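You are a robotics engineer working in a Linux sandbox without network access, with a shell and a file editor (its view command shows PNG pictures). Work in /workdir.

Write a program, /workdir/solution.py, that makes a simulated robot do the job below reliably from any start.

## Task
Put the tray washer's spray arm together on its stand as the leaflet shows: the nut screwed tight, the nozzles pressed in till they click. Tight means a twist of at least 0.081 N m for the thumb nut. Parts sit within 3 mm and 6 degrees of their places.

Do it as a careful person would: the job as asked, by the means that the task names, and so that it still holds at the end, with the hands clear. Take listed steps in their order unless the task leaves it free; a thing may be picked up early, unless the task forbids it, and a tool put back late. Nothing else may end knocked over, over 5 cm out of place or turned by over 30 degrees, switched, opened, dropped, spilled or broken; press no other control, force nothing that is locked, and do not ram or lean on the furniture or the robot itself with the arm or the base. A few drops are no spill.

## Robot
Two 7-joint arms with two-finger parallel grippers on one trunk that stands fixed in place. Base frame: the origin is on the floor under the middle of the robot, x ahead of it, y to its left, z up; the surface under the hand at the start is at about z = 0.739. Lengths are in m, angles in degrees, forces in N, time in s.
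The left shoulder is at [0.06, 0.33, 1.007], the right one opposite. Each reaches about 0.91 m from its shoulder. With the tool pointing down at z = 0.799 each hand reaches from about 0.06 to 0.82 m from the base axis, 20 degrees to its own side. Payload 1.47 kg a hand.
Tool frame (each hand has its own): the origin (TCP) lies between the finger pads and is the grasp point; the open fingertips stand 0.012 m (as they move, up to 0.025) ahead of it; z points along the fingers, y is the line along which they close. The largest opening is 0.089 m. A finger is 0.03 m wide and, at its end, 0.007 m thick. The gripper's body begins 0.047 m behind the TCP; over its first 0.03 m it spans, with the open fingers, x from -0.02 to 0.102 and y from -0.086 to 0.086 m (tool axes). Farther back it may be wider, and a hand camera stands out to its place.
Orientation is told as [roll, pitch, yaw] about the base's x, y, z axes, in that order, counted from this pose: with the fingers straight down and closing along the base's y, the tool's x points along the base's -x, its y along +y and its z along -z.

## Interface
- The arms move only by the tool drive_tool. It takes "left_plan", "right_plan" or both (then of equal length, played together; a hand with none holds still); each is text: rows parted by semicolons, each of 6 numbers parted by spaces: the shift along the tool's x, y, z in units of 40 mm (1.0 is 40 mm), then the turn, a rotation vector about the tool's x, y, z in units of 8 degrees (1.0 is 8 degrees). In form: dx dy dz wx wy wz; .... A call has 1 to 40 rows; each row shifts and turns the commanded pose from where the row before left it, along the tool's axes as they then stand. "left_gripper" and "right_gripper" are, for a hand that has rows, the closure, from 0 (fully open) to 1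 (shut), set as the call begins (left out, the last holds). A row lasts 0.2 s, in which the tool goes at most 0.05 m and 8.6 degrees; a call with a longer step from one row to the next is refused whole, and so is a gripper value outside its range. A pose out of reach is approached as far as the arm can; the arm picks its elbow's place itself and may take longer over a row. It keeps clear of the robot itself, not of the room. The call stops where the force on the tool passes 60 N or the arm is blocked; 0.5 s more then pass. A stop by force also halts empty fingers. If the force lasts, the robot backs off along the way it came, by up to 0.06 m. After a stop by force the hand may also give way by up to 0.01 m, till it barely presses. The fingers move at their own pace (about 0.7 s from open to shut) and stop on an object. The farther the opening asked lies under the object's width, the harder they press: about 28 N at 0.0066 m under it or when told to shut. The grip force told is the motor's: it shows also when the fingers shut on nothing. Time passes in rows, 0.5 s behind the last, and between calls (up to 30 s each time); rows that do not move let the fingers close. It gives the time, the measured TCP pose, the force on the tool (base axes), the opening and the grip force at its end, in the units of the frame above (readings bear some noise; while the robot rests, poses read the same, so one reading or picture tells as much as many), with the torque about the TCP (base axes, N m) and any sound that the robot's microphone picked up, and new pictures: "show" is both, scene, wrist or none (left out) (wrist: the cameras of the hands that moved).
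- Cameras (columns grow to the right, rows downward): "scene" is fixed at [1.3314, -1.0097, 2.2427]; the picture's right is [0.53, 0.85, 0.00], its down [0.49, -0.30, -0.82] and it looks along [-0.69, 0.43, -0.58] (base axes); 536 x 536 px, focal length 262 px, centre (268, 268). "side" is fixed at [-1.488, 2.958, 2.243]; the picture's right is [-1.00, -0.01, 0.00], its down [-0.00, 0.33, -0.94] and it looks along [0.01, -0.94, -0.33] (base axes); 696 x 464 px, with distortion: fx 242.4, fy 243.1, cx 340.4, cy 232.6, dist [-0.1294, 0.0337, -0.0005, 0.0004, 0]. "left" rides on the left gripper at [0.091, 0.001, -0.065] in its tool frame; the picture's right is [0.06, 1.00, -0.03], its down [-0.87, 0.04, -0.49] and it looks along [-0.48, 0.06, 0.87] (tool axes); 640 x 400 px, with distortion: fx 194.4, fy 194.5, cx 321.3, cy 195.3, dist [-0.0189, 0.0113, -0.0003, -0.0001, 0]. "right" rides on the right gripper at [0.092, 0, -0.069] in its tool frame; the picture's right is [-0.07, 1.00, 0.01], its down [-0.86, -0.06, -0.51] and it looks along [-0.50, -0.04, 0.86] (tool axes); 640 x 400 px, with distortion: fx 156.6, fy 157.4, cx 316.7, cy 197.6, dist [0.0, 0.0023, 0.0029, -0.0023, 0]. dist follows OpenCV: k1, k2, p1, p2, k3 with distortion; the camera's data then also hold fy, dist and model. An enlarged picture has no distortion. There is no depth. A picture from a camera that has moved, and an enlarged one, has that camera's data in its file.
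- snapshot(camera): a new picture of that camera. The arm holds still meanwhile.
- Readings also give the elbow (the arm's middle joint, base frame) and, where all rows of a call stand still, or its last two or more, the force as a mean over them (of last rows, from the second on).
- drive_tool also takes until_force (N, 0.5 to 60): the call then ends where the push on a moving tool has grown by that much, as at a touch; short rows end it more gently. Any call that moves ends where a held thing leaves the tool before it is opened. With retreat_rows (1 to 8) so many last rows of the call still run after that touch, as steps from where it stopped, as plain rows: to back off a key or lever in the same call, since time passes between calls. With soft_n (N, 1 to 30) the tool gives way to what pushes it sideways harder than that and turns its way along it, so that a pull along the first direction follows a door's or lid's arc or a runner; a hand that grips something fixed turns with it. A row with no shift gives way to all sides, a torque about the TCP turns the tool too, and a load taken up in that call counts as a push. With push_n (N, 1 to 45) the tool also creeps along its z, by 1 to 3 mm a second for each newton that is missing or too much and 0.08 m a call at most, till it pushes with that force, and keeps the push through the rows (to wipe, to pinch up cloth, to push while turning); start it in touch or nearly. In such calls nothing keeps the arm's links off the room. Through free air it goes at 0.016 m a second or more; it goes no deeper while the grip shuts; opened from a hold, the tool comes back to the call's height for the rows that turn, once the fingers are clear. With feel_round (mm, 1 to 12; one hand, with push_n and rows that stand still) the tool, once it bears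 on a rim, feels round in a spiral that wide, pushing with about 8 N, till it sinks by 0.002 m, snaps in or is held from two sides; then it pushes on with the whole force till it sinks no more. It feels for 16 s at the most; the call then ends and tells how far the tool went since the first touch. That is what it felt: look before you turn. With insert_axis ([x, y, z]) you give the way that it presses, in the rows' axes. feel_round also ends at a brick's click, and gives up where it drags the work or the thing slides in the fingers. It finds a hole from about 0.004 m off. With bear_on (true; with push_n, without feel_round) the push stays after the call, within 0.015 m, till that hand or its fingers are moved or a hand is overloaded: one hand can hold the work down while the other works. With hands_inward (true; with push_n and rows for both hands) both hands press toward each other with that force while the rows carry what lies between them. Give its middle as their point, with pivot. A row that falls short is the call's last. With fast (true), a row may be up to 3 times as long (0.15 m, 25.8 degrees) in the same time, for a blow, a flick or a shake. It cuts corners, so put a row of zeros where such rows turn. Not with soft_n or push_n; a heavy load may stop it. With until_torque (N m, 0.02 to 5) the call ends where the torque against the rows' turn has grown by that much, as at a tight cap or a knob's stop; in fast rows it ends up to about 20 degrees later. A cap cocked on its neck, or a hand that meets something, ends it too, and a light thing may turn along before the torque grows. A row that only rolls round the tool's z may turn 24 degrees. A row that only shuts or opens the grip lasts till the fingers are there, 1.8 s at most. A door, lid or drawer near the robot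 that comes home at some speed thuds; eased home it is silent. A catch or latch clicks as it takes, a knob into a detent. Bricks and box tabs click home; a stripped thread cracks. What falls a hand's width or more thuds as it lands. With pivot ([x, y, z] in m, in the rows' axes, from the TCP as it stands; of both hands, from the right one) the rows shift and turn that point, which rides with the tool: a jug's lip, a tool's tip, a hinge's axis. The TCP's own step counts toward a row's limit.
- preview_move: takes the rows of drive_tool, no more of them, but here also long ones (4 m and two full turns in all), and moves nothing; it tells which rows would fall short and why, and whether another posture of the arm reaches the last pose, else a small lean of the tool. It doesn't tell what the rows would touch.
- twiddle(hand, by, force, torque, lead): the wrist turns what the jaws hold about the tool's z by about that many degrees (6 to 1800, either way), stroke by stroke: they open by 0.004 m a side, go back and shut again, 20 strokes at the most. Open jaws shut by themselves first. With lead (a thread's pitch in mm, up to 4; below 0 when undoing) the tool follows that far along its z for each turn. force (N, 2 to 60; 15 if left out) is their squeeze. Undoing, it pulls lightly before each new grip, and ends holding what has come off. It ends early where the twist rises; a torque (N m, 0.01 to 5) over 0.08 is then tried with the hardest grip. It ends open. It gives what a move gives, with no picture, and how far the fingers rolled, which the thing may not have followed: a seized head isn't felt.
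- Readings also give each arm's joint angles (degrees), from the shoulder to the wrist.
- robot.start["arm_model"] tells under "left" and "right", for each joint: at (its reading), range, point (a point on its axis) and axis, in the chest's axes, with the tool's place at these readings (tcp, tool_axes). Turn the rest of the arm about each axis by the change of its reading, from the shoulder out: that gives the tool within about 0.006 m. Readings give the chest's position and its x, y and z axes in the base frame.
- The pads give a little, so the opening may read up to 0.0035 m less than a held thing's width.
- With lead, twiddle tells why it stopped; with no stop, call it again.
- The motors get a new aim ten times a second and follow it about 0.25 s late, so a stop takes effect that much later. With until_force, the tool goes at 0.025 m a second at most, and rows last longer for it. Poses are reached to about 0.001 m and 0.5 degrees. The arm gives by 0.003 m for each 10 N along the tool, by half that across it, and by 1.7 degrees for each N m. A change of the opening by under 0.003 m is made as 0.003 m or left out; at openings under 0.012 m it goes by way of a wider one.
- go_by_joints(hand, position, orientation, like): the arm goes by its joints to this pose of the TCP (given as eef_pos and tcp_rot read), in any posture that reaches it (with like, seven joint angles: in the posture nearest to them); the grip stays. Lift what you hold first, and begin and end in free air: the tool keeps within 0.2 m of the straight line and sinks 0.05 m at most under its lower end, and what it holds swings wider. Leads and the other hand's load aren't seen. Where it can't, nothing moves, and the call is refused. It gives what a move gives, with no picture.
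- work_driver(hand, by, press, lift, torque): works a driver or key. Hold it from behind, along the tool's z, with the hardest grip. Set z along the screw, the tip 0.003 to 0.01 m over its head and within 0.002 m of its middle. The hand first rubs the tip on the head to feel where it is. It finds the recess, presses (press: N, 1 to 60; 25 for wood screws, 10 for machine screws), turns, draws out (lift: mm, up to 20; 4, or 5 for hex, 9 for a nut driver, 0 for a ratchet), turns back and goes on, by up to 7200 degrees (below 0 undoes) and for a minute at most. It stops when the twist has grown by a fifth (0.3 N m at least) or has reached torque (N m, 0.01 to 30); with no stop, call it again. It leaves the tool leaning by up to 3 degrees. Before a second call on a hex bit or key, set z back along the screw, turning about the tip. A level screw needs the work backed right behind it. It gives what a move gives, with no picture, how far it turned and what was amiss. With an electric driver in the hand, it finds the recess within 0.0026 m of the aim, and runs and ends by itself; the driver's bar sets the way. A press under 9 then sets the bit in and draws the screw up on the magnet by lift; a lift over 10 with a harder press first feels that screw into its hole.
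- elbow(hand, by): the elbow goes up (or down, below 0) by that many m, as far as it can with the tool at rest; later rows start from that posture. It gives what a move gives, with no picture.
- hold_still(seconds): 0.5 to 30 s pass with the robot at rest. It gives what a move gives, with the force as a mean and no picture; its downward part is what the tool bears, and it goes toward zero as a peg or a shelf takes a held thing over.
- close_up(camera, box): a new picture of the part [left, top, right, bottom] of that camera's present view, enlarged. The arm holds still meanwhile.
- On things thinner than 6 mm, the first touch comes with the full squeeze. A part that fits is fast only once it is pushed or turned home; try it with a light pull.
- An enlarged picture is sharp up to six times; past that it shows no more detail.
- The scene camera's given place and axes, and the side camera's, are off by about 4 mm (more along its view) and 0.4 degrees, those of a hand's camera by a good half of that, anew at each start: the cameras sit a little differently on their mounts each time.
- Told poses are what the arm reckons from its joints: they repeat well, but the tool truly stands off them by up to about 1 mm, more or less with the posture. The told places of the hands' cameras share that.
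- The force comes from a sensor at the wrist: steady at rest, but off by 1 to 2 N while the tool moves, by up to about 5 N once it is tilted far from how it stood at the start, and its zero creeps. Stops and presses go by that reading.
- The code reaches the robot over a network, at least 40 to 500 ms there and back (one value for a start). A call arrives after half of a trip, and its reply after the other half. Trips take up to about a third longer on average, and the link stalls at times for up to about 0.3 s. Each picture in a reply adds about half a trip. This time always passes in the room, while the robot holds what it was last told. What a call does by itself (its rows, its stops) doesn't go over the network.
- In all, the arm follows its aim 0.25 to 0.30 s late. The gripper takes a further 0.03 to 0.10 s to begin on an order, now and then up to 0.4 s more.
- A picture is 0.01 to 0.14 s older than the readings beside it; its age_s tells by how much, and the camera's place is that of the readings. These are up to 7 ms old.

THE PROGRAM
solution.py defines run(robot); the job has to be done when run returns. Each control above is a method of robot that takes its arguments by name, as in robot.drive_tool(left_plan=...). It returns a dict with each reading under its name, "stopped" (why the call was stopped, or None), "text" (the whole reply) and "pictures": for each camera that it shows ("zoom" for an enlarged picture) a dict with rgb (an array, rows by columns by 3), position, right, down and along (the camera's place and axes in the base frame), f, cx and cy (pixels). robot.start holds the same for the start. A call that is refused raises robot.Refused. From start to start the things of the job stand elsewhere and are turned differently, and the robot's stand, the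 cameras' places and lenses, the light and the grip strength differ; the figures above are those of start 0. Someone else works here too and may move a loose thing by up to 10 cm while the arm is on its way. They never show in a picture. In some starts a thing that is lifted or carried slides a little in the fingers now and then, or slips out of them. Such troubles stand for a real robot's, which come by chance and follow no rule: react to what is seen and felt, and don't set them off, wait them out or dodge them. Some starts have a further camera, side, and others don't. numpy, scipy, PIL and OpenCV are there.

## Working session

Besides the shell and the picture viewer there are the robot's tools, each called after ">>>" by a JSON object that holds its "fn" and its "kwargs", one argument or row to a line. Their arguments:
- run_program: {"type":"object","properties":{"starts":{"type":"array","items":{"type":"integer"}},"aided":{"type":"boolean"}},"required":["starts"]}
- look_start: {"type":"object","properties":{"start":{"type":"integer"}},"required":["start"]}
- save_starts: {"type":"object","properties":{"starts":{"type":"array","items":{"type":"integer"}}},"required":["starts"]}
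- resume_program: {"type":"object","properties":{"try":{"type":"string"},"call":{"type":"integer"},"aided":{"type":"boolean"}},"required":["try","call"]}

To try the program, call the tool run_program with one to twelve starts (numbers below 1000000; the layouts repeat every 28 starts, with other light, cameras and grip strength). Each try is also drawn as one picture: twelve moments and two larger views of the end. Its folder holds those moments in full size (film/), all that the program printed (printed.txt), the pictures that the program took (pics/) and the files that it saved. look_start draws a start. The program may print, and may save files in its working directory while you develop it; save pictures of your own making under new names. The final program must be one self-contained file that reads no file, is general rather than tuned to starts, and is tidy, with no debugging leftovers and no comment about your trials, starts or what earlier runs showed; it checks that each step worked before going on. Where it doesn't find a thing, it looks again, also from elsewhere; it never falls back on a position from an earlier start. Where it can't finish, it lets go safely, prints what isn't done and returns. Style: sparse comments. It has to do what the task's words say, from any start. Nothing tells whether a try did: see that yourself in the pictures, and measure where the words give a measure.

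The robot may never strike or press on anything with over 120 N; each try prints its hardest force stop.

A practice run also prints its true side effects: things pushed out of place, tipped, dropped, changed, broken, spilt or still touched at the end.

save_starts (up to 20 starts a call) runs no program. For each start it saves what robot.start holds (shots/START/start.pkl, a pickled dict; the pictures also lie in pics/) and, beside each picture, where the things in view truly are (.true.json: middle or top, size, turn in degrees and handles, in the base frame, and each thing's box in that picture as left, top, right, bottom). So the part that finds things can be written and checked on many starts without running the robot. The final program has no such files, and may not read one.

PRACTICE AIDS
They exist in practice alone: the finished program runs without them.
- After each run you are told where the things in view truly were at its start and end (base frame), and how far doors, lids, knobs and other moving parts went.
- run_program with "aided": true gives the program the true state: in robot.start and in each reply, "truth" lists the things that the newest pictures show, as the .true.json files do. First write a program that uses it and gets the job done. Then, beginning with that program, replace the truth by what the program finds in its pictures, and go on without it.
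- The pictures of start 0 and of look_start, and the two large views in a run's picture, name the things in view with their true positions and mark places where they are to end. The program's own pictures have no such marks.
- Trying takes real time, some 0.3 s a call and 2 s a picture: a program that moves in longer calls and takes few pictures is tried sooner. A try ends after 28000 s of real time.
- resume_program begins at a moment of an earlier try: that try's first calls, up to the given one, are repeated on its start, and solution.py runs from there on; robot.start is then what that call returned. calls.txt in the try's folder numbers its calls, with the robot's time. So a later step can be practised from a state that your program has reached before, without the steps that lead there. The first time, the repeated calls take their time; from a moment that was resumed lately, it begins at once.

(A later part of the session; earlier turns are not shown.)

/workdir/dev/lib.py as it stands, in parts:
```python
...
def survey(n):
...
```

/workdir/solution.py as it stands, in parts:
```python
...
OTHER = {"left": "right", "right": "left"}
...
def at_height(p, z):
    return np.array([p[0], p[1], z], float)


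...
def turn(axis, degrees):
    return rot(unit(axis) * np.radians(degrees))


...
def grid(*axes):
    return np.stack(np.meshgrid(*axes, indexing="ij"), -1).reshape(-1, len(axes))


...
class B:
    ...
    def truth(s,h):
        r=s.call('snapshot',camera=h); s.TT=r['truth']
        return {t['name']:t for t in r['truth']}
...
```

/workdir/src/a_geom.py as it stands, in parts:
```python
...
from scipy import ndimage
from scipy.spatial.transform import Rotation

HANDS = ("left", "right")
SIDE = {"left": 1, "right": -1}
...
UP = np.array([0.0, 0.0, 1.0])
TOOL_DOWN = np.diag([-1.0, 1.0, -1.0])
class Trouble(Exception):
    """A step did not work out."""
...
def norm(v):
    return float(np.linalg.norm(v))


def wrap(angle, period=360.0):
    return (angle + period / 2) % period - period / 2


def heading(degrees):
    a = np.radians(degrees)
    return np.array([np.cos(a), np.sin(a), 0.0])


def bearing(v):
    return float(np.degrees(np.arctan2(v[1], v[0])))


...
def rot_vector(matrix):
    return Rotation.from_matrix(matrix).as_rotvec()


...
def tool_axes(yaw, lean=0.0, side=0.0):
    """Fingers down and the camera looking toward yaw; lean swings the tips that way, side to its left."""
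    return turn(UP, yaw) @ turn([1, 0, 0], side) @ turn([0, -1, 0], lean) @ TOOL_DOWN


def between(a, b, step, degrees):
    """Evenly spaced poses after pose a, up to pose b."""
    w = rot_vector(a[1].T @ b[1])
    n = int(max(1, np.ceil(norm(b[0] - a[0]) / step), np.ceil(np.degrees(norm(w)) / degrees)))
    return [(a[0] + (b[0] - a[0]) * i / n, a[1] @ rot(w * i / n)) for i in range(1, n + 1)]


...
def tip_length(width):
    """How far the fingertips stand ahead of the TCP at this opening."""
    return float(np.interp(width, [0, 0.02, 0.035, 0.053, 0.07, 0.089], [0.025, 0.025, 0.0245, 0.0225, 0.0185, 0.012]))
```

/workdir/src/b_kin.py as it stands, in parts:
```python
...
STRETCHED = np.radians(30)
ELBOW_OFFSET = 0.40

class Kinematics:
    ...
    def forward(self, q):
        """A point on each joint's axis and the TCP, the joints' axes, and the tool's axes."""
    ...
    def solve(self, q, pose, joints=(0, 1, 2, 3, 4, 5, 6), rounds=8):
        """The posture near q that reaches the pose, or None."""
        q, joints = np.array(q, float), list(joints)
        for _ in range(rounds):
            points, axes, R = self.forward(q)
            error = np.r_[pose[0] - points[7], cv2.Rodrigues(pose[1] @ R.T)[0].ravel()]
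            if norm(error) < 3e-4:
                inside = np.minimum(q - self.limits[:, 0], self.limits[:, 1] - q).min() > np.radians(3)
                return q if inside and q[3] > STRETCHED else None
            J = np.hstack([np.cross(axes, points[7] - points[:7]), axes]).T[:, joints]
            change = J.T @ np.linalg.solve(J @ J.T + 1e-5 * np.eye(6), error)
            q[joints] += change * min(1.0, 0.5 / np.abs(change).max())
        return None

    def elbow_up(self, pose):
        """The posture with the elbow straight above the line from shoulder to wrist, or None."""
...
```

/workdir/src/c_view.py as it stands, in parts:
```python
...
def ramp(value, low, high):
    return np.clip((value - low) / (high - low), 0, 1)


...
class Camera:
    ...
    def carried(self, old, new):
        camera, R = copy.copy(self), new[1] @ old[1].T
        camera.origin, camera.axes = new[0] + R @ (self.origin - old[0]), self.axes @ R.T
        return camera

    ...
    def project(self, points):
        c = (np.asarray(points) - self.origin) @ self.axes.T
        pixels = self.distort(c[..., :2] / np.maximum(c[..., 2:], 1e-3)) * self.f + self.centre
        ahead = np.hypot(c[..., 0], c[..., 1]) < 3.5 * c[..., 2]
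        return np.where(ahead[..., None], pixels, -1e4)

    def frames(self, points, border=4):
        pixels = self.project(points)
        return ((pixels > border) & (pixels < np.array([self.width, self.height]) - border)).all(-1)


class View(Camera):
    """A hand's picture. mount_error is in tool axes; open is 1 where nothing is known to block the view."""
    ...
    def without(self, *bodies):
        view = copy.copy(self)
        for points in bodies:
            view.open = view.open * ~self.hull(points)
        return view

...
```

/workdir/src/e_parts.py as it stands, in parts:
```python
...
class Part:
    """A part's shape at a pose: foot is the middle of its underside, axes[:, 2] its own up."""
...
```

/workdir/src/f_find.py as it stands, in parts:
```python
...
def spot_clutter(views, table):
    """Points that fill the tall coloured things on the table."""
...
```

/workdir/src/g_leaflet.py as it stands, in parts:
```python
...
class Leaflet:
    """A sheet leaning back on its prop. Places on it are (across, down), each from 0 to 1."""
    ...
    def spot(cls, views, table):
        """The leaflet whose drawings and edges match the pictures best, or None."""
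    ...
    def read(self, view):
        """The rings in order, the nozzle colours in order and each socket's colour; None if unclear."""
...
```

```bash
cd /workdir && cp /tmp/t.py dev/test_survey.py
cat > src/h_hand.py <<'E'


# ---------------------------------------------------------------- hands

ORIGIN = (np.zeros(3), np.eye(3))
WIDEST = 0.089
STILL = "0 0 0 0 0 0"


class Lost(Trouble):
    """The held part has left the fingers."""


def balls(points, radius):
    points = np.reshape(points, (-1, 3))
    return np.c_[points, np.full(len(points), radius)]


def box_gap(points, radii, boxes):
    """The least gap between balls and boxes, each box given as its lowest and highest corner."""
    outside = np.maximum(np.maximum(boxes[:, :1] - points, points - boxes[:, 1:]), 0)
    return float((np.sqrt((outside ** 2).sum(2)) - radii).min(initial=1.0))


def gripper_boxes(opening):
    w, tip = opening / 2, tip_length(opening)
    finger = np.array([[(-0.015, w, tip - 0.017), (0.015, w + 0.008, tip)],
                       [(-0.015, w, tip - 0.04), (0.015, w + 0.013, tip - 0.017)]])
    return np.vstack([finger, np.sort(finger * [1, -1, 1], 1), [
        [(-0.018, -w - 0.03, -0.047), (0.018, w + 0.03, tip - 0.042)],
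        [(-0.022, -w - 0.042, -0.11), (0.022, w + 0.042, -0.047)],
        [(-0.042, -0.052, -0.28), (0.042, 0.052, -0.075)],
        [(0.0, -0.048, -0.11), (0.105, 0.048, -0.047)]]])


class Rig:
    def __init__(self, robot):
        self.robot, self.state = robot, dict(robot.start)

    def call(self, control, **arguments):
        try:
            reply = getattr(self.robot, control)(**arguments)
        except self.robot.Refused as refusal:
            raise Trouble(f"{control} was refused: {refusal}") from refusal
        self.state.update(reply)
        return reply


class Hand:
    def __init__(self, rig, name):
        self.rig, self.name, self.side = rig, name, SIDE[name]
        self.arm = Kinematics(rig.state["arm_model"][name], np.array(rig.state["chest position"]))
        self.mount = Camera(rig.robot.start["pictures"][name]).carried(self.pose, ORIGIN)
        self.mount_error = np.zeros(3)
        self.held = None

    def reading(self, what):
        return np.array(self.rig.state[f"{self.name}_{what}"], float)

    @property
    def pose(self):
        turned = Rotation.from_euler("xyz", self.reading("tcp_rot"), degrees=True)
        return self.reading("eef_pos"), turned.as_matrix() @ TOOL_DOWN

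    @property
    def opening(self):
        return float(self.reading("width"))

    @property
    def joints(self):
        return np.radians(self.reading("joint angles"))

    def holding(self, pose=None):
        return self.held.carried(ORIGIN, pose or self.pose)

    def hold(self, part):
        self.held = part.carried(self.pose, ORIGIN)

    def camera(self, pose=None):
        return self.mount.carried(ORIGIN, pose or self.pose)

    def view(self, picture):
        return View(picture, self.pose, self.opening, self.mount_error)

    def look(self, points=None):
        """A picture, enlarged to these points if any are given."""
        camera = self.camera()
        if points is None or not camera.frames(points).any():
            return self.view(self.rig.call("snapshot", camera=self.name)["pictures"][self.name])
        size = np.array([camera.width, camera.height])
        pixels = camera.project(points)
        pixels = np.clip(pixels[pixels[:, 0] > -9e3], 0, size)
        half = size / 2 * np.clip((np.ptp(pixels, axis=0) / size).max(), 1 / 6, 0.95)
        middle = np.clip((pixels.min(0) + pixels.max(0)) / 2, half, size - half)
        box = [int(v) for v in np.r_[middle - half, middle + half]]
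        return self.view(self.rig.call("close_up", camera=self.name, box=box)["pictures"]["zoom"])

    # ---- moving

    def rows(self, poses):
        rows, (p, R) = [], self.pose
        for next_p, next_R in poses:
            row = np.r_[(next_p - p) @ R / 0.04, np.degrees(rot_vector(R.T @ next_R)) / 8]
            rows.append(" ".join(f"{v:.5f}" for v in row))
            p, R = next_p, next_R
        return rows

    def drive(self, rows, **options):
        for i in range(0, len(rows), 40):
            reply = self.rig.call("drive_tool", **{f"{self.name}_plan": ";".join(rows[i:i + 40])}, **options)
            if self.held and self.opening < 0.4 * self.held.width:
                raise Lost(f"the {self.held.name} {self.held.kind} has left the fingers")
            if reply["stopped"]:
                break
        return reply

    def shift(self, by, step=0.02, **options):
        p, R = self.pose
        return self.drive(self.rows(between((p, R), (p + by, R), step, 8)), **options)

    def settle(self, goal, within=0.0005, tries=4):
        for _ in range(tries):
            p, R = self.pose
            if norm(goal[0] - p) < within and norm(rot_vector(R.T @ goal[1])) < 0.01:
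                break
            self.drive(self.rows(between((p, R), goal, 0.02, 8)))
        if norm(goal[0] - self.pose[0]) > 0.005:
            raise Trouble(f"the {self.name} hand does not reach its place")

    def grip(self, opening):
        if opening > self.opening:
            self.held = None
        return self.drive([STILL], **{f"{self.name}_gripper": float(np.clip(1 - opening / WIDEST, 0, 1))})

    # ---- planning

    def links(self, q):
        points = self.arm.forward(q)[0]
        return np.vstack([np.linspace(points[i], points[i + 1], n, endpoint=False)
                          for i, n in ((2, 4), (3, 2), (4, 9), (5, 2), (6, 1))])

    def solid(self):
        p, R = self.pose
        return np.vstack([balls(self.links(self.joints), 0.07),
                          balls(p + np.array([[0, 0, -0.02], [0.04, 0, -0.08], [0, 0, -0.17]]) @ R.T, 0.09)])

    def clearance(self, q, pose, obstacles, table, opening, held):
        """The least gap that arm, gripper and load leave to the table and to the obstacles (balls)."""
        p, R = pose
        boxes = gripper_boxes(opening)
        near = obstacles[np.linalg.norm(obstacles[:, :3] - (p - 0.1 * R[:, 2]), axis=1) < 0.24 + obstacles[:, 3]]
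        gaps = [box_gap((near[:, :3] - p) @ R, near[:, 3], boxes),
                p[2] + (boxes[4:] * R[2]).min(1).sum(1).min() - table - 0.004,
                (cdist(self.links(q), obstacles[:, :3]) - obstacles[:, 3]).min() - 0.052]
        if held:
            part = held.carried(ORIGIN, pose)
            skin = (part.skin() - part.foot) @ part.axes
            gaps.append(box_gap((obstacles[:, :3] - part.foot) @ part.axes, obstacles[:, 3],
                                np.array([[skin.min(0), skin.max(0)]])))
        return min(gaps)

    def strain(self, poses, obstacles, table, opening, held=None):
        """How cramped or stretched the arm is at these poses; infinite if it cannot take one of them."""
        worst = 0.0
        for pose in poses:
            q = self.arm.elbow_up(pose)
            gap = -1 if q is None else self.clearance(q, pose, obstacles, table, opening, held)
            if gap < 0:
                return np.inf
            elbow, roll = np.degrees(q[3]), np.degrees(abs(q[6]))
            worst = max(worst, 4 * ramp(gap, 0.025, 0) ** 2 + 4 * ramp(elbow, 60, 30) ** 2 + 3 * ramp(roll, 135, 175))
        return worst

    def coordinates(self, pose):
        """Position, yaw and lean, with the yaw counted within the range of the wrist."""
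        p, R = pose
        yaw, middle = bearing(np.cross(R[:, 1], UP)), bearing(p - self.arm.shoulder) + self.side * 150
        return np.r_[p, middle + wrap(yaw - middle), np.degrees(np.arctan2(R[:, 2] @ heading(yaw), -R[2, 2]))]

    def detours(self, start, end, table):
        yield []
        for lift in (0.0, 0.03, 0.07, 0.13, 0.2, 0.28):
            z = min(start[2], end[2]) + lift + 0.02
            a, b = (np.r_[c[:2], max(c[2], z), c[3:]] for c in (start, end))
            yield from ([a, b], [a, np.r_[a[:3], b[3:]], b], [a, np.r_[b[:3], a[3:]], b])
        random = np.random.default_rng(0)
        for _ in range(60):
            via = start + (end - start) * random.uniform(0, 1, 5) + random.normal(0, [0.1, 0.1, 0, 0, 12])
            via[2] = table + random.uniform(0.15, 0.42)
            yield [start + [0, 0, 0.04, 0, 0], via, end + [0, 0, 0.04, 0, 0]]

    def route(self, goal, obstacles, table):
        """Poses that lead to the goal clear of the obstacles, or None."""
        def gap(q, pose):
            return self.clearance(q, pose, obstacles, table, self.opening, self.held)

        def passes(path, margin):
            q = self.joints
            for pose in path:
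                q = self.arm.solve(q, pose)
                if q is None or gap(q, pose) < min([margin] + [g - 0.004 + 0.15 * norm(pose[0] - p) for g, p in ends]):
                    return False
            return True

        start, end, final = self.coordinates(self.pose), self.coordinates(goal), self.arm.elbow_up(goal)
        if final is None:
            return None
        ends = [(gap(self.joints, self.pose), start[:3]), (max(gap(final, goal), 0.0), end[:3])]
        for margin in (0.03, 0.008):
            for vias in self.detours(start, end, table):
                stops, path = [start] + vias + [end], []
                for a, b in zip(stops, stops[1:]):
                    count = int(np.ceil(max(norm((b - a)[:3]) / 0.03, norm((b - a)[3:]) / 8)))
                    path += [(c[:3], tool_axes(*c[3:])) for c in np.linspace(a, b, count + 1)]
                path = between(self.pose, path[0], 0.03, 8) + path[1:]
                if passes(path, margin):
                    return path
        return None

    def travel(self, goal, obstacles, table, within=0.002):
        for attempt in range(3):
            upright = self.arm.elbow_up(self.pose)
            if upright is not None and (attempt or norm(self.links(upright)[4] - self.links(self.joints)[4]) > 0.05):
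                self.rig.call("elbow", hand=self.name, by=0.2)
            path = self.route(goal, obstacles, table)
            if path:
                stopped = self.drive(self.rows(path))["stopped"]
                if stopped:
                    raise Trouble(f"the {self.name} hand was stopped on its way: {stopped}")
                if norm(self.pose[0] - goal[0]) < 0.015 and norm(rot_vector(self.pose[1].T @ goal[1])) < 0.1:
                    return self.settle(goal, within)
        raise Trouble(f"the {self.name} hand finds no clear way")
E
sed -i 's/^from scipy.spatial.transform/from scipy.spatial.distance import cdist\nfrom scipy.spatial.transform/' src/a_geom.py
cat > /tmp/t.py <<'E'
exec(open('/workdir/dev/lib.py').read())
V,T,D=survey(34)
for h in HANDS:
    m=D['start']['arm_model'][h]; print(m['range'])
    K=Kinematics(m,np.array(D['start']['chest position']))
    for yaw in (0,20,90,180,270,330):
        q=K.elbow_up((np.array([.66,.33*SIDE[h],.78]),tool_axes(yaw*SIDE[h])))
        print(yaw,None if q is None else np.degrees(q).round())
        if yaw==90 and h=='left': print(K.forward(q)[0])
print(V['yaw5L'].read['left_joint angles'],V['yaw240L'].read['left_joint angles'])
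E
python3 /tmp/t.py; grep -h -i "elbow" runs/0*/log.txt | head -5; ls runs/012_start6/film | head -20
```

```text
[[-175.0, 175.0], [-116.0, 118.0], [-175.0, 175.0], [-3.0, 181.0], [-175.0, 175.0], [-95.0, 178.0], [-175.0, 175.0]]
0 None
20 [  -0.   38.    0.   95.    0.   47. -160.]
90 [ -0.  38.   0.  95.   0.  47. -90.]
[[0.06   0.33   1.0071]
 [0.06   0.33   1.0071]
 [0.2404 0.33   1.238 ]
 [0.2818 0.3299 1.2056]
 [0.5839 0.33   1.0267]
 [0.5839 0.33   1.0267]
 [0.66   0.33   0.9297]
 [0.6599 0.3299 0.7799]]
180 [-0. 38.  0. 95.  0. 47.  0.]
270 [-0. 38.  0. 95.  0. 47. 90.]
330 [ -0.  38.   0.  95.   0.  47. 150.]
[[-175.0, 175.0], [-116.0, 118.0], [-175.0, 175.0], [-3.0, 181.0], [-175.0, 175.0], [-95.0, 178.0], [-175.0, 175.0]]
0 None
20 [   0.   38.    0.   95.    0.   47. -160.]
90 [  0.  38.   0.  95.   0.  47. -90.]
180 [ 0. 38.  0. 95.  0. 47.  0.]
270 [ 0. 38.  0. 95.  0. 47. 90.]
330 [  0.  38.   0.  95.   0.  47. 150.]
[10.4, 6.5, 0.9, 77.3, 2.8, 105.8, -163.2] [-0.2, 0.3, 7.9, 86.2, 9.2, 97.5, 68.3]
elbow {'hand': 'right', 'by': 0.3} t60.1 p[0.4018 -0.2292 1.0929] r[0 0 0] F[-0.1 0.2 0.2] T[-0.03 -0.01 0.01] w0.0888 q[50 -27 -26 119 -11 86 -152] e[0.02 -0.41 1.29] right hand out of reach, approached as far as the arm can: row 1
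elbow {'hand': 'left', 'by': 0.3} t63.0 p[0.45 0.2992 1.0014] r[0.3 0.1 73.8] F[-0.3 -0.3 -0.1] T[0.03 -0.06 0.01] w0.0557 q[41 -19 -32 128 -11 70 -92] e[0.04 0.39 1.3] left hand out of reach, approached as far as the arm can: row 1
00_0s.png
01_0s.png
02_6s.png
03_6s.png
04_13s.png
05_13s.png
06_19s.png
07_19s.png
08_24s.png
09_24s.png
10_29s.png
11_29s.png
```

```bash
cd /workdir && sed -i 's/ + self.side \* 150/ + 180/' src/h_hand.py && cat > build.sh <<'E'
#!/bin/sh
cd /workdir && cat src/*.py "$@" > solution.py && python3 -m py_compile solution.py && wc -l solution.py
E
chmod +x build.sh && cat > dev/calib.py <<'E'


def run(robot):
    import pickle, time
    rig=Rig(robot); H={h:Hand(rig,h) for h in HANDS}; out=[]; truth={}; views=[]
    f=open('log.txt','w')
    def look(h,tag,pts=None):
        v=h.look(pts); r=rig.state
        for t in r.get('truth',[]): truth[(t['name'],tuple(t['centre']))]=t
        out.append(dict(tag=tag,hand=h.name,pic=list(r['pictures'].values())[0],pose=h.pose,opening=h.opening)); return v
    for h in H.values(): h.shift(UP*(1.15-h.pose[0][2]))
    for h in H.values():
        p=np.array([0.5,0.23*h.side,1.15]); pose=(p,tool_axes(5*h.side,-10))
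        rig.call('go_by_joints',hand=h.name,position=list(p),orientation=list(Rotation.from_matrix(pose[1]@TOOL_DOWN).as_euler('xyz',degrees=True)),like=list(np.degrees(h.arm.elbow_up(pose))))
    for h in H.values():
        p=np.array([0.5,0.23*h.side,1.15])
        for w in (0.07,0.05,0.03,0.05):
            h.grip(w); P,R=h.pose; look(h,'fing',P+grid([-.02,.02],[-w/2-.012,w/2+.012],[0.005,0.028])@R.T)
        h.grip(WIDEST)
        for yaw,lean in ((5,-10),(4,20),(180,10),(240,10)):
            h.travel((p,tool_axes(yaw*h.side,lean)),H[OTHER[h.name]].solid(),.74,.005); views.append(look(h,'survey'))
    T={}
    for t in truth.values(): T[t['name']]=t
    z=T['spindle stand']['foot_top_z'][0]; s=T['spray arm']['size'][0]/.34
    L=Leaflet.spot(views,z); ms=[v.without(np.vstack([L.corners,L.heel])) for v in views]
    st=np.array(T['spindle stand']['centre'])
    base=np.vstack([balls(L.solid(),.015),balls(spot_clutter(ms,z),.02),balls([st,st+UP*.035],.015)])
    def park(h): h.travel((np.array([.58,.52*h.side,1.1]),tool_axes(180)),np.vstack([base,H[OTHER[h.name]].solid()]),z,.005)
    for h in H.values(): park(h)
    for h in H.values():
        obs=np.vstack([base,H[OTHER[h.name]].solid()])
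        for k,nm in (('stand','spindle stand'),('yellow','yellow bearing ring'),('black','black bearing ring'),('green','thumb nut'),('red','red nozzle'),('blue','blue nozzle'),('bar','spray arm')):
            t=T[nm]; part=Part(k,at_height(t['centre'],t['foot_top_z'][0]),s,turn(UP,t['yaw']))
            az=bearing(part.foot-h.arm.shoulder)
            if k!='stand' and part.foot[1]*h.side<0: continue
            for yaw,lean,up in ((180,0,.22),(25,0,.22),(25,0,.06),(100,0,.06),(180,-30,.06),(260,0,.06))[0 if k=='stand' else 2:]:
                pose=(part.top+UP*up,tool_axes(az+yaw,lean)); c=h.strain([pose],obs,z,WIDEST)
                if c==np.inf: print(h.name,k,yaw,'no',file=f); continue
                t0=time.process_time(); T0=rig.state['time_s']
                try: h.travel(pose,obs,z)
                except Trouble as e: print(h.name,k,yaw,e,file=f); continue
                print(h.name,k,yaw,'strain %.1f cpu %.1f t %.1f'%(c,time.process_time()-t0,rig.state['time_s']-T0),np.degrees(h.joints).round(),file=f,flush=True)
                look(h,k,part.skin(12)); out[-1]['truth']=t
        park(h)
    pickle.dump(dict(pics=out,s=s,z=z),open('calib.pkl','wb'))
E
./build.sh dev/calib.py
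```

```text
894 solution.py
```

>>> {"fn": "run_program", "kwargs": {
  "starts": [46,1,50,34],
  "aided": true
}}

```text
start 46: the program ran to its end; ended at 237 s after 121 calls; force stops 0; side effects: none; picture: runs/015_start46/film.png
truly, at the start (base frame, m): spindle stand middle [0.574, 0.046, 0.787], turned 73.0 degrees; yellow bearing ring middle [0.691, -0.186, 0.744], turned 66.0 degrees; black bearing ring middle [0.528, 0.21, 0.744], turned 122.0 degrees; spray arm middle [0.802, -0.108, 0.748], turned 77.0 degrees; red nozzle middle [0.67, 0.274, 0.759], turned -28.0 degrees; blue nozzle middle [0.699, 0.234, 0.759], turned 134.0 degrees; blue nozzle middle [0.627, 0.243, 0.759], turned 78.0 degrees; blue nozzle middle [0.641, 0.314, 0.759], turned 122.0 degrees; blue nozzle middle [0.656, 0.202, 0.759], turned -176.0 degrees; red nozzle middle [0.598, 0.283, 0.759], turned -8.0 degrees; thumb nut middle [0.69, -0.312, 0.746], turned 91.0 degrees; descaling basin middle [0.403, 0.517, 0.779], turned 66.0 degrees; nozzle holder middle [0.649, 0.258, 0.747], turned 126.0 degrees; leaflet middle [0.319, 0.011, 0.861], turned 93.0 degrees
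truly, at the end (base frame, m): spindle stand middle [0.574, 0.046, 0.787], turned 73.0 degrees; yellow bearing ring middle [0.691, -0.186, 0.744], turned 66.0 degrees; black bearing ring middle [0.528, 0.21, 0.744], turned 122.0 degrees; spray arm middle [0.802, -0.108, 0.748], turned 77.0 degrees; red nozzle middle [0.67, 0.274, 0.759], turned -28.0 degrees; blue nozzle middle [0.699, 0.234, 0.759], turned 134.0 degrees; blue nozzle middle [0.627, 0.243, 0.759], turned 78.0 degrees; blue nozzle middle [0.641, 0.314, 0.759], turned 122.0 degrees; blue nozzle middle [0.656, 0.202, 0.759], turned -176.0 degrees; red nozzle middle [0.598, 0.283, 0.759], turned -8.0 degrees; thumb nut middle [0.69, -0.312, 0.746], turned 91.0 degrees; descaling basin middle [0.403, 0.517, 0.779], turned 66.0 degrees; nozzle holder middle [0.649, 0.258, 0.747], turned 126.0 degrees

start 1: the program ran to its end; ended at 186 s after 102 calls; force stops 0; side effects: none; picture: runs/015_start1/film.png
truly, at the start (base frame, m): spindle stand middle [0.679, 0.051, 0.789], turned -88.0 degrees; black bearing ring middle [0.766, -0.118, 0.744], turned -79.0 degrees; yellow bearing ring middle [0.688, 0.319, 0.744], turned -59.0 degrees; spray arm middle [0.469, 0.272, 0.749], turned -106.0 degrees; red nozzle middle [0.52, -0.231, 0.76], turned 129.0 degrees; blue nozzle middle [0.583, -0.314, 0.76], turned -155.0 degrees; blue nozzle middle [0.551, -0.272, 0.76], turned -169.0 degrees; blue nozzle middle [0.565, -0.198, 0.76], turned -172.0 degrees; blue nozzle middle [0.596, -0.239, 0.76], turned -105.0 degrees; red nozzle middle [0.627, -0.28, 0.76], turned 37.0 degrees; thumb nut middle [0.664, 0.199, 0.747], turned -65.0 degrees; nozzle holder middle [0.574, -0.256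, 0.748], turned -53.0 degrees
truly, at the end (base frame, m): spindle stand middle [0.679, 0.051, 0.789], turned -88.0 degrees; black bearing ring middle [0.766, -0.118, 0.744], turned -79.0 degrees; yellow bearing ring middle [0.688, 0.319, 0.744], turned -59.0 degrees; spray arm middle [0.469, 0.272, 0.749], turned -106.0 degrees; red nozzle middle [0.52, -0.231, 0.76], turned 129.0 degrees; blue nozzle middle [0.583, -0.314, 0.76], turned -155.0 degrees; blue nozzle middle [0.551, -0.272, 0.76], turned -169.0 degrees; blue nozzle middle [0.565, -0.198, 0.76], turned -172.0 degrees; blue nozzle middle [0.596, -0.239, 0.76], turned -105.0 degrees; red nozzle middle [0.627, -0.28, 0.76], turned 37.0 degrees; thumb nut middle [0.664, 0.199, 0.747], turned -65.0 degrees; nozzle holder middle [0.574, -0.256, 0.748], turned -53.0 degrees

start 50: the program crashed; ended at 214 s after 111 calls; force stops 0; side effects: none; picture: runs/015_start50/film.png
truly, at the start (base frame, m): spindle stand middle [0.583, -0.082, 0.788], turned 82.0 degrees; yellow bearing ring middle [0.624, -0.33, 0.744], turned 68.0 degrees; black bearing ring middle [0.522, -0.29, 0.744], turned 111.0 degrees; spray arm middle [0.828, -0.227, 0.749], turned 91.0 degrees; red nozzle middle [0.655, 0.133, 0.759], turned 3.0 degrees; blue nozzle middle [0.687, 0.067, 0.759], turned -17.0 degrees; blue nozzle middle [0.673, 0.18, 0.759], turned 7.0 degrees; blue nozzle middle [0.705, 0.113, 0.759], turned -108.0 degrees; blue nozzle middle [0.724, 0.16, 0.759], turned 133.0 degrees; red nozzle middle [0.637, 0.086, 0.759], turned -116.0 degrees; thumb nut middle [0.566, 0.126, 0.747], turned 98.0 degrees; leaflet middle [0.381, 0.069, 0.864], turned 80.0 degrees; descaling basin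 middle [0.358, 0.401, 0.785], turned 124.0 degrees; nozzle holder middle [0.68, 0.123, 0.748], turned 69.0 degrees; citric acid box middle [0.318, -0.451, 0.764], turned 60.0 degrees
truly, at the end (base frame, m): spindle stand middle [0.583, -0.082, 0.788], turned 82.0 degrees; yellow bearing ring middle [0.624, -0.33, 0.744], turned 68.0 degrees; black bearing ring middle [0.522, -0.29, 0.744], turned 111.0 degrees; spray arm middle [0.828, -0.227, 0.749], turned 91.0 degrees; red nozzle middle [0.655, 0.133, 0.759], turned 3.0 degrees; blue nozzle middle [0.687, 0.067, 0.759], turned -17.0 degrees; blue nozzle middle [0.673, 0.18, 0.759], turned 7.0 degrees; blue nozzle middle [0.705, 0.113, 0.759], turned -108.0 degrees; blue nozzle middle [0.724, 0.16, 0.759], turned 133.0 degrees; red nozzle middle [0.637, 0.086, 0.759], turned -116.0 degrees; thumb nut middle [0.566, 0.126, 0.747], turned 98.0 degrees; citric acid box middle [0.318, -0.451, 0.764], turned 60.0 degrees; leaflet middle [0.381, 0.069, 0.864], turned 80.0 degrees; descaling basin middle [0.358, 0.401, 0.785], turned 124.0 degrees; nozzle holder middle [0.68, 0.123, 0.748], turned 69.0 degrees
Traceback (most recent call last):
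  File "solution.py", line 893, in run
    park(h)
    ~~~~^^^
  File "solution.py", line 877, in park
    def park(h): h.travel((np.array([.58,.52*h.side,1.1]),tool_axes(180)),np.vstack([base,H[OTHER[h.name]].solid()]),z,.005)
                 ~~~~~~~~^^^^^^^^^^^^^^^^^^^^^^^^^^^^^^^^^^^^^^^^^^^^^^^^^^^^^^^^^^^^^^^^^^^^^^^^^^^^^^^^^^^^^^^^^^^^^^^^^^^
  File "solution.py", line 849, in travel
    raise Trouble(f"the {self.name} hand finds no clear way")
<run_path>.Trouble: the right hand finds no clear way

start 34: the program ran to its end; ended at 172 s after 102 calls; force stops 0; side effects: none; picture: runs/015_start34/film.png
truly, at the start (base frame, m): spindle stand middle [0.572, -0.069, 0.792], turned 88.0 degrees; yellow bearing ring middle [0.609, -0.175, 0.748], turned -24.0 degrees; black bearing ring middle [0.501, -0.302, 0.748], turned 75.0 degrees; spray arm middle [0.874, -0.127, 0.753], turned 103.0 degrees; red nozzle middle [0.609, 0.128, 0.763], turned 88.0 degrees; blue nozzle middle [0.665, 0.177, 0.763], turned 137.0 degrees; blue nozzle middle [0.662, 0.076, 0.763], turned 37.0 degrees; blue nozzle middle [0.607, 0.078, 0.763], turned 133.0 degrees; blue nozzle middle [0.663, 0.126, 0.763], turned -50.0 degrees; red nozzle middle [0.611, 0.179, 0.763], turned -137.0 degrees; thumb nut middle [0.503, 0.205, 0.75], turned 99.0 degrees; leaflet middle [0.386, -0.068, 0.872], turned 100.0 degrees; descaling basin middle [0.369, 0.421, 0.784], turned 131.0 degrees; nozzle holder middle [0.636, 0.127, 0.751], turned 88.0 degrees
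truly, at the end (base frame, m): spindle stand middle [0.572, -0.069, 0.792], turned 88.0 degrees; yellow bearing ring middle [0.609, -0.175, 0.748], turned -24.0 degrees; black bearing ring middle [0.501, -0.302, 0.748], turned 75.0 degrees; spray arm middle [0.874, -0.127, 0.753], turned 103.0 degrees; red nozzle middle [0.609, 0.128, 0.763], turned 88.0 degrees; blue nozzle middle [0.665, 0.177, 0.763], turned 137.0 degrees; blue nozzle middle [0.662, 0.076, 0.763], turned 37.0 degrees; blue nozzle middle [0.607, 0.078, 0.763], turned 133.0 degrees; blue nozzle middle [0.663, 0.126, 0.763], turned -50.0 degrees; red nozzle middle [0.611, 0.179, 0.763], turned -137.0 degrees; thumb nut middle [0.503, 0.205, 0.75], turned 99.0 degrees; descaling basin middle [0.369, 0.421, 0.784], turned 131.0 degrees; citric acid box middle [0.314, -0.521, 0.768], turned 80.0 degrees
```

```bash
cd /workdir && tail -14 runs/015_start50/log.txt; tail -4 runs/015_start50/calls.txt | cut -c1-200; echo; head -24 runs/015_start34/log.txt; wc -l src/*
```

```text
right stand 180 strain 0.0 cpu 0.0 t 3.6 [  7.  12.  18. 128. -13.  11.  10.]
right stand 260 strain 0.0 cpu 0.0 t 3.6 [ -6.  30.  38.  96. -20.  62. -67.]
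right yellow 25 strain 1.5 cpu 0.0 t 9.8 [ 17.  31. -20. 105.  13.  47. 146.]
right yellow 100 strain 0.0 cpu 0.0 t 3.3 [  6.  29.  -6. 105.   4.  46.  77.]
right yellow 180 strain 0.0 cpu 0.0 t 3.9 [ -7.  22.   3. 131. -28.  -3.  24.]
right yellow 260 strain 0.0 cpu 0.0 t 3.7 [-42.  40.  49. 103. -37.  54. -56.]
right black 25 strain 1.5 cpu 0.0 t 8.6 [ 18.  13. -14. 130.   5.  37. 152.]
right black 100 strain 0.0 cpu 0.0 t 4.3 [ 10.  13.  -4. 130.   1.  38.  79.]
right black 180 strain 0.0 cpu 0.0 t 3.8 [ 38.  15. -47. 145. -68. -17.  62.]
right black 260 strain 0.0 cpu 0.0 t 3.7 [  29.   44.  -39.   92. -149.  -56.   75.]
right bar 25 no
right bar 100 no
right bar 180 the right hand finds no clear way
right bar 260 no
108 206.4 s elbow
109 209.0 s elbow
110 211.6 s elbow
111 214.1 s elbow

left stand 180 strain 3.7 cpu 0.0 t 4.9 [ 33.  48.  18.  31. -14. 102.   4.]
left stand 25 the left hand finds no clear way
left stand 25 strain 1.5 cpu 0.0 t 5.4 [  12.   46.   42.   71.  -30.   73. -140.]
left stand 100 strain 0.0 cpu 0.0 t 4.0 [ 32.  40.  10.  72.  -7.  69. -77.]
left stand 180 strain 0.0 cpu 0.0 t 3.2 [ 43.  22.  -5. 112.   6.  16.  -4.]
left stand 260 strain 0.0 cpu 0.0 t 3.2 [ 54.  42. -24.  72.  17.  70.  71.]
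left green 25 strain 2.4 cpu 0.1 t 7.7 [  17.   12.   -1.  130.   -0.   39. -155.]
left green 100 strain 0.0 cpu 0.0 t 2.9 [ 24.  11.  -8. 130.   2.  38. -81.]
left green 180 no
left green 260 strain 0.0 cpu 0.0 t 5.0 [ 46.  13. -31. 130.  11.  39.  72.]
left red 25 strain 1.5 cpu 0.0 t 6.9 [   8.   28.    8.  102.   -5.   51. -152.]
left red 100 strain 0.0 cpu 0.0 t 2.9 [ 20.  28.  -6. 102.   4.  50. -82.]
left red 180 strain 0.0 cpu 0.0 t 3.2 [ 31.  19. -11. 130.  33.   1. -27.]
left red 260 strain 0.0 cpu 0.0 t 3.3 [ 56.  39. -50. 100.  35.  58.  58.]
left blue 25 strain 1.5 cpu 0.0 t 8.2 [   2.   42.   23.   81.  -18.   60. -145.]
left blue 100 strain 0.0 cpu 0.0 t 2.9 [ 13.  40.   8.  82.  -6.  58. -76.]
left blue 180 strain 0.0 cpu 0.0 t 3.3 [ 27.  28.  -7. 116.  15.   7. -12.]
left blue 260 strain 0.0 cpu 0.0 t 3.1 [ 42.  45. -34.  81.  26.  62.  65.]
right stand 180 strain 0.0 cpu 0.0 t 4.9 [15. 21. 15. 76. -5. 84.  3.]
right stand 25 strain 1.5 cpu 0.0 t 4.9 [ 30.  20.  -4.  75.   2.  84. 154.]
right stand 25 strain 1.5 cpu 0.0 t 2.1 [ 30.  23.  -4.  97.   2.  60. 154.]
right stand 100 strain 0.0 cpu 0.0 t 2.9 [22. 23.  7. 97. -4. 59. 82.]
right stand 180 strain 0.0 cpu 0.0 t 3.1 [  8.  11.  18. 129. -11.  11.   8.]
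right stand 260 strain 0.0 cpu 0.0 t 3.1 [ -4.  29.  37.  96. -19.  62. -68.]
   91 src/a_geom.py
   58 src/b_kin.py
  116 src/c_view.py
   49 src/d_fit.py
  113 src/e_parts.py
  105 src/f_find.py
   85 src/g_leaflet.py
  232 src/h_hand.py
  849 total
```

```bash
cd /workdir && python3 - <<'E'
s=open('/workdir/src/h_hand.py').read()
i=s.index('    def strain(')
s=s[:i]+'''    def strain(self, poses, obstacles, table, opening, held=None):
        """How cramped or stretched the arm is at these poses; infinite if it cannot take one of them."""
        worst = 0.0
        for pose in poses:
            q = self.arm.elbow_up(pose)
            gap = -1 if q is None else self.clearance(q, pose, obstacles, table, opening, held)
            if gap < 0:
                return np.inf
            _, _, _, elbow, twist, bend, roll = np.abs(np.degrees(q))
            worst = max(worst, 4 * ramp(gap, 0.025, 0) ** 2 + 4 * ramp(elbow, 60, 30) ** 2 + 3 * ramp(twist, 35, 80)
                        + 4 * ramp(bend, 30, 8) + 4 * ramp(roll, 140, 172))
        return worst

    def detours(self, goal, table):
        """Ways to the goal, the plainest first, each as the poses to stop at."""
        ends = (self.pose, goal)
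        yield [goal]
        for lift in (0.02, 0.05, 0.09, 0.14, 0.2, 0.28):
            z = min(p[2] for p, _ in ends) + lift
            yield [(at_height(p, z), R) for p, R in ends if p[2] < z] + [goal]
        random = np.random.default_rng(0)
        for _ in range(80):
            p = (ends[0][0] + goal[0]) / 2 + random.normal(0, 0.13, 3)
            via = (at_height(p, table + random.uniform(0.15, 0.42)),
                   tool_axes(random.uniform(0, 360), random.uniform(-25, 15)))
            first, last = ([(p + UP * 0.06, R)] * random.integers(2) for p, R in ends)
            yield first + [via] + last + [goal]

    def route(self, goal, obstacles, table):
        """Stops (pose, joints) that lead to the goal clear of the obstacles, or None."""
        def gap(q):
            points, _, R = self.arm.forward(q)
            room = self.clearance(q, (points[7], R), obstacles, table, self.opening, self.held)
            return min(room, points[7][2] - table - 0.03), points[7]

        def passes(a, b, margin):
            return all(room >= min([margin] + [g - 0.003 + 0.12 * norm(p - end) for g, end in ends])
                       for room, p in map(gap, np.linspace(a, b, 3 + int(norm((b - a) * LEVERS) / 0.015))))

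        final = self.arm.elbow_up(goal)
        if final is None or gap(final)[0] < -0.004:
            return None
        ends = [gap(self.joints), gap(final)]
        for margin in (0.03, 0.01):
            for poses in self.detours(goal, table):
                joints = [self.arm.elbow_up(pose) for pose in poses]
                if all(q is not None for q in joints) and all(
                        passes(a, b, margin) for a, b in zip([self.joints] + joints, joints)):
                    return list(zip(poses, joints))
        return None

    def swing(self, pose, joints):
        angles = Rotation.from_matrix(pose[1] @ TOOL_DOWN).as_euler("xyz", degrees=True)
        reply = self.rig.call("go_by_joints", hand=self.name, position=pose[0].tolist(),
                              orientation=angles.tolist(), like=np.degrees(joints).tolist())
        self.check_load()
        if reply["stopped"]:
            raise Trouble(f"the {self.name} hand was stopped on its way: {reply['stopped']}")

    def travel(self, goal, obstacles, table):
        stops = self.route(goal, obstacles, table)
        if stops is None:
            raise Trouble(f"the {self.name} hand finds no clear way")
        for pose, joints in stops:
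            self.swing(pose, joints)
'''
s=s.replace('''            if self.held and self.opening < 0.4 * self.held.width:
                raise Lost(f"the {self.held.name} {self.held.kind} has left the fingers")
''','''            self.check_load()
''')
s=s.replace('''    def camera(self, pose=None):''','''    def check_load(self):
        if self.held and self.opening < 0.4 * self.held.width:
            raise Lost(f"the {self.held.name} {self.held.kind} has left the fingers")

    def camera(self, pose=None):''')
s=s.replace('STILL = "0 0 0 0 0 0"\n','STILL = "0 0 0 0 0 0"\nLEVERS = np.array([0.7, 0.7, 0.5, 0.5, 0.3, 0.3, 0.15])\n')
open('/workdir/src/h_hand.py','w').write(s)
s=open('/workdir/src/b_kin.py').read()
s=s.replace("return q if inside and q[3] > STRETCHED else None","return q if inside and q[3] > STRETCHED and q[5] > STRAIGHT_WRIST else None").replace("ELBOW_OFFSET = 0.40","STRAIGHT_WRIST = np.radians(8)\nELBOW_OFFSET = 0.40")
open('/workdir/src/b_kin.py','w').write(s)
s=open('/workdir/dev/calib.py').read()
s=s.replace(",.74,.005)",",.74)").replace(",z,.005)",",z)").replace("t0=time.process_time();","t0=time.process_time(); q0=h.joints; rt=h.route(pose,obs,z);").replace("np.degrees(h.joints).round(),file","len(rt),np.degrees(abs(h.joints-q0).max()).round(),np.degrees(h.joints-rt[-1][1]).round(),((h.pose[0]-pose[0])*1e3).round(1),file")
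open('/workdir/dev/calib.py','w').write(s)
E
./build.sh dev/calib.py
```

```text
893 solution.py
```

>>> {"fn": "run_program", "kwargs": {
  "starts": [50],
  "aided": true
}}

```text
start 50: the program ran to its end; ended at 159 s after 98 calls; force stops 0; side effects: none; picture: runs/016_start50/film.png
truly, at the start (base frame, m): spindle stand middle [0.583, -0.082, 0.788], turned 82.0 degrees; yellow bearing ring middle [0.624, -0.33, 0.744], turned 68.0 degrees; black bearing ring middle [0.522, -0.29, 0.744], turned 111.0 degrees; spray arm middle [0.828, -0.227, 0.749], turned 91.0 degrees; red nozzle middle [0.655, 0.133, 0.759], turned 3.0 degrees; blue nozzle middle [0.687, 0.067, 0.759], turned -17.0 degrees; blue nozzle middle [0.673, 0.18, 0.759], turned 7.0 degrees; blue nozzle middle [0.705, 0.113, 0.759], turned -108.0 degrees; blue nozzle middle [0.724, 0.16, 0.759], turned 133.0 degrees; red nozzle middle [0.637, 0.086, 0.759], turned -116.0 degrees; thumb nut middle [0.566, 0.126, 0.747], turned 98.0 degrees; leaflet middle [0.381, 0.069, 0.864], turned 80.0 degrees; descaling basin middle [0.358, 0.401, 0.785], turned 124.0 degrees; nozzle holder middle [0.68, 0.123, 0.748], turned 69.0 degrees; citric acid box middle [0.318, -0.451, 0.764], turned 60.0 degrees
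truly, at the end (base frame, m): spindle stand middle [0.583, -0.082, 0.788], turned 82.0 degrees; yellow bearing ring middle [0.624, -0.33, 0.744], turned 68.0 degrees; black bearing ring middle [0.522, -0.29, 0.744], turned 111.0 degrees; spray arm middle [0.828, -0.227, 0.749], turned 91.0 degrees; red nozzle middle [0.655, 0.133, 0.759], turned 3.0 degrees; blue nozzle middle [0.687, 0.067, 0.759], turned -17.0 degrees; blue nozzle middle [0.673, 0.18, 0.759], turned 7.0 degrees; blue nozzle middle [0.705, 0.113, 0.759], turned -108.0 degrees; blue nozzle middle [0.724, 0.16, 0.759], turned 133.0 degrees; red nozzle middle [0.637, 0.086, 0.759], turned -116.0 degrees; thumb nut middle [0.566, 0.126, 0.747], turned 98.0 degrees; descaling basin middle [0.358, 0.401, 0.785], turned 124.0 degrees; citric acid box middle [0.318, -0.451, 0.764], turned 60.0 degrees
```

```bash
cd /workdir && cat runs/016_start50/log.txt
```

```text
left stand 180 no
left stand 25 no
left stand 25 strain 1.9 cpu 0.1 t 3.7 1 134.0 [-2.  0.  3. -0. -2. -0.  1.] [ 0.3 -0.4  0.5]
left stand 100 strain 0.0 cpu 0.0 t 2.8 1 75.0 [ 0.  0. -0. -0.  0.  0.  0.] [0.1 0.  0.3]
left stand 180 strain 2.3 cpu 0.0 t 2.9 1 80.0 [-0. -0.  0.  0.  0. -0.  0.] [-0.4  0.2  0.1]
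left stand 260 strain 0.0 cpu 0.0 t 2.9 1 80.0 [ 0. -0. -1. -0.  0.  0. -0.] [-0.4  0.5  0.5]
left green 25 strain 2.2 cpu 0.1 t 7.0 2 235.0 [-0. -0.  0.  0.  0. -0. -0.] [0.1 0.5 0.2]
left green 100 strain 0.0 cpu 0.0 t 2.8 1 75.0 [ 0. -0. -0.  0.  0. -0. -0.] [-0.4  0.   0.1]
left green 180 no
left green 260 strain 0.0 cpu 0.0 t 4.5 1 160.0 [ 1.  0. -1. -0.  1.  0. -0.] [ 0.   0.2 -0.1]
left red 25 strain 1.9 cpu 0.1 t 5.9 1 234.0 [-1.  0.  2. -0. -1.  0.  1.] [ 0.   0.5 -0.2]
left red 100 strain 0.0 cpu 0.0 t 2.8 1 75.0 [-1.  0.  1. -0. -1.  0.  1.] [0.1 0.2 0.2]
left red 180 no
left red 260 strain 0.0 cpu 0.0 t 4.5 1 158.0 [ 1. -0. -2.  0.  1. -0. -1.] [ 0.3  0.2 -0.2]
left blue 25 strain 1.9 cpu 0.0 t 5.9 1 233.0 [-1. -0.  3.  0. -2. -0.  1.] [-0.2 -0.1 -0.4]
left blue 100 strain 0.0 cpu 0.0 t 2.8 1 74.0 [ 0.  0. -0. -0.  0.  0.  0.] [-0.1  0.2  0.5]
left blue 180 strain 3.4 cpu 0.0 t 2.9 1 79.0 [ 0.  0. -0. -0.  1.  0. -1.] [0.4 0.5 0.1]
left blue 260 strain 0.0 cpu 0.0 t 2.9 1 80.0 [ 0. -0. -1.  0.  1. -0. -1.] [-0.3 -0.1  0.2]
right stand 180 strain 0.0 cpu 0.0 t 2.0 1 43.0 [-0. -0.  0.  0. -0. -0.  0.] [-0.1  0.7 -0.1]
right stand 25 strain 1.9 cpu 0.0 t 4.4 1 154.0 [ 3.  0. -4.  0.  1.  0. -1.] [0.  0.3 0.1]
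right stand 25 strain 1.9 cpu 0.0 t 1.8 1 25.0 [ 1.  0. -1. -0.  0.  0. -0.] [-0.2 -0.1  0.2]
right stand 100 strain 0.0 cpu 0.0 t 2.8 1 74.0 [-1. -0.  1. -0. -0.  0.  0.] [-0.1  0.2  0.1]
right stand 180 strain 3.6 cpu 0.0 t 2.9 1 80.0 [-2.  0.  2. -0. -1.  0.  1.] [ 0.2  0.2 -0.1]
right stand 260 strain 0.0 cpu 0.0 t 2.9 1 81.0 [ 1. -0. -1.  0.  1. -0. -0.] [-0.3  0.   0.1]
right yellow 25 strain 1.9 cpu 0.1 t 7.0 2 234.0 [ 2.  0. -2. -0.  2. -0. -1.] [ 0.4 -0.2  0.2]
right yellow 100 strain 0.0 cpu 0.0 t 2.8 1 74.0 [-1.  0.  1. -0. -0.  0.  0.] [ 0.5  0.  -0.5]
right yellow 180 no
right yellow 260 strain 0.0 cpu 0.0 t 4.4 1 159.0 [-2.  0.  2. -0. -1.  0.  1.] [ 0.1 -0.3  0.1]
right black 25 strain 1.9 cpu 0.0 t 5.9 1 234.0 [ 4.  0. -3.  0.  1. -0. -1.] [ 0.2  0.1 -0.2]
right black 100 strain 0.0 cpu 0.0 t 2.8 1 74.0 [-1. -0.  2.  0. -1. -0.  1.] [-0.3  0.3 -0.2]
right black 180 no
right black 260 strain 0.0 cpu 0.0 t 4.5 1 160.0 [-3. -0.  3.  0. -1. -0.  1.] [ 0.1 -0.2 -0.1]
right bar 25 no
right bar 100 no
right bar 180 strain 1.3 cpu 0.0 t 2.9 1 79.0 [ 0.  0. -0. -0.  0.  0. -0.] [0.4 0.1 0.2]
right bar 260 no
```

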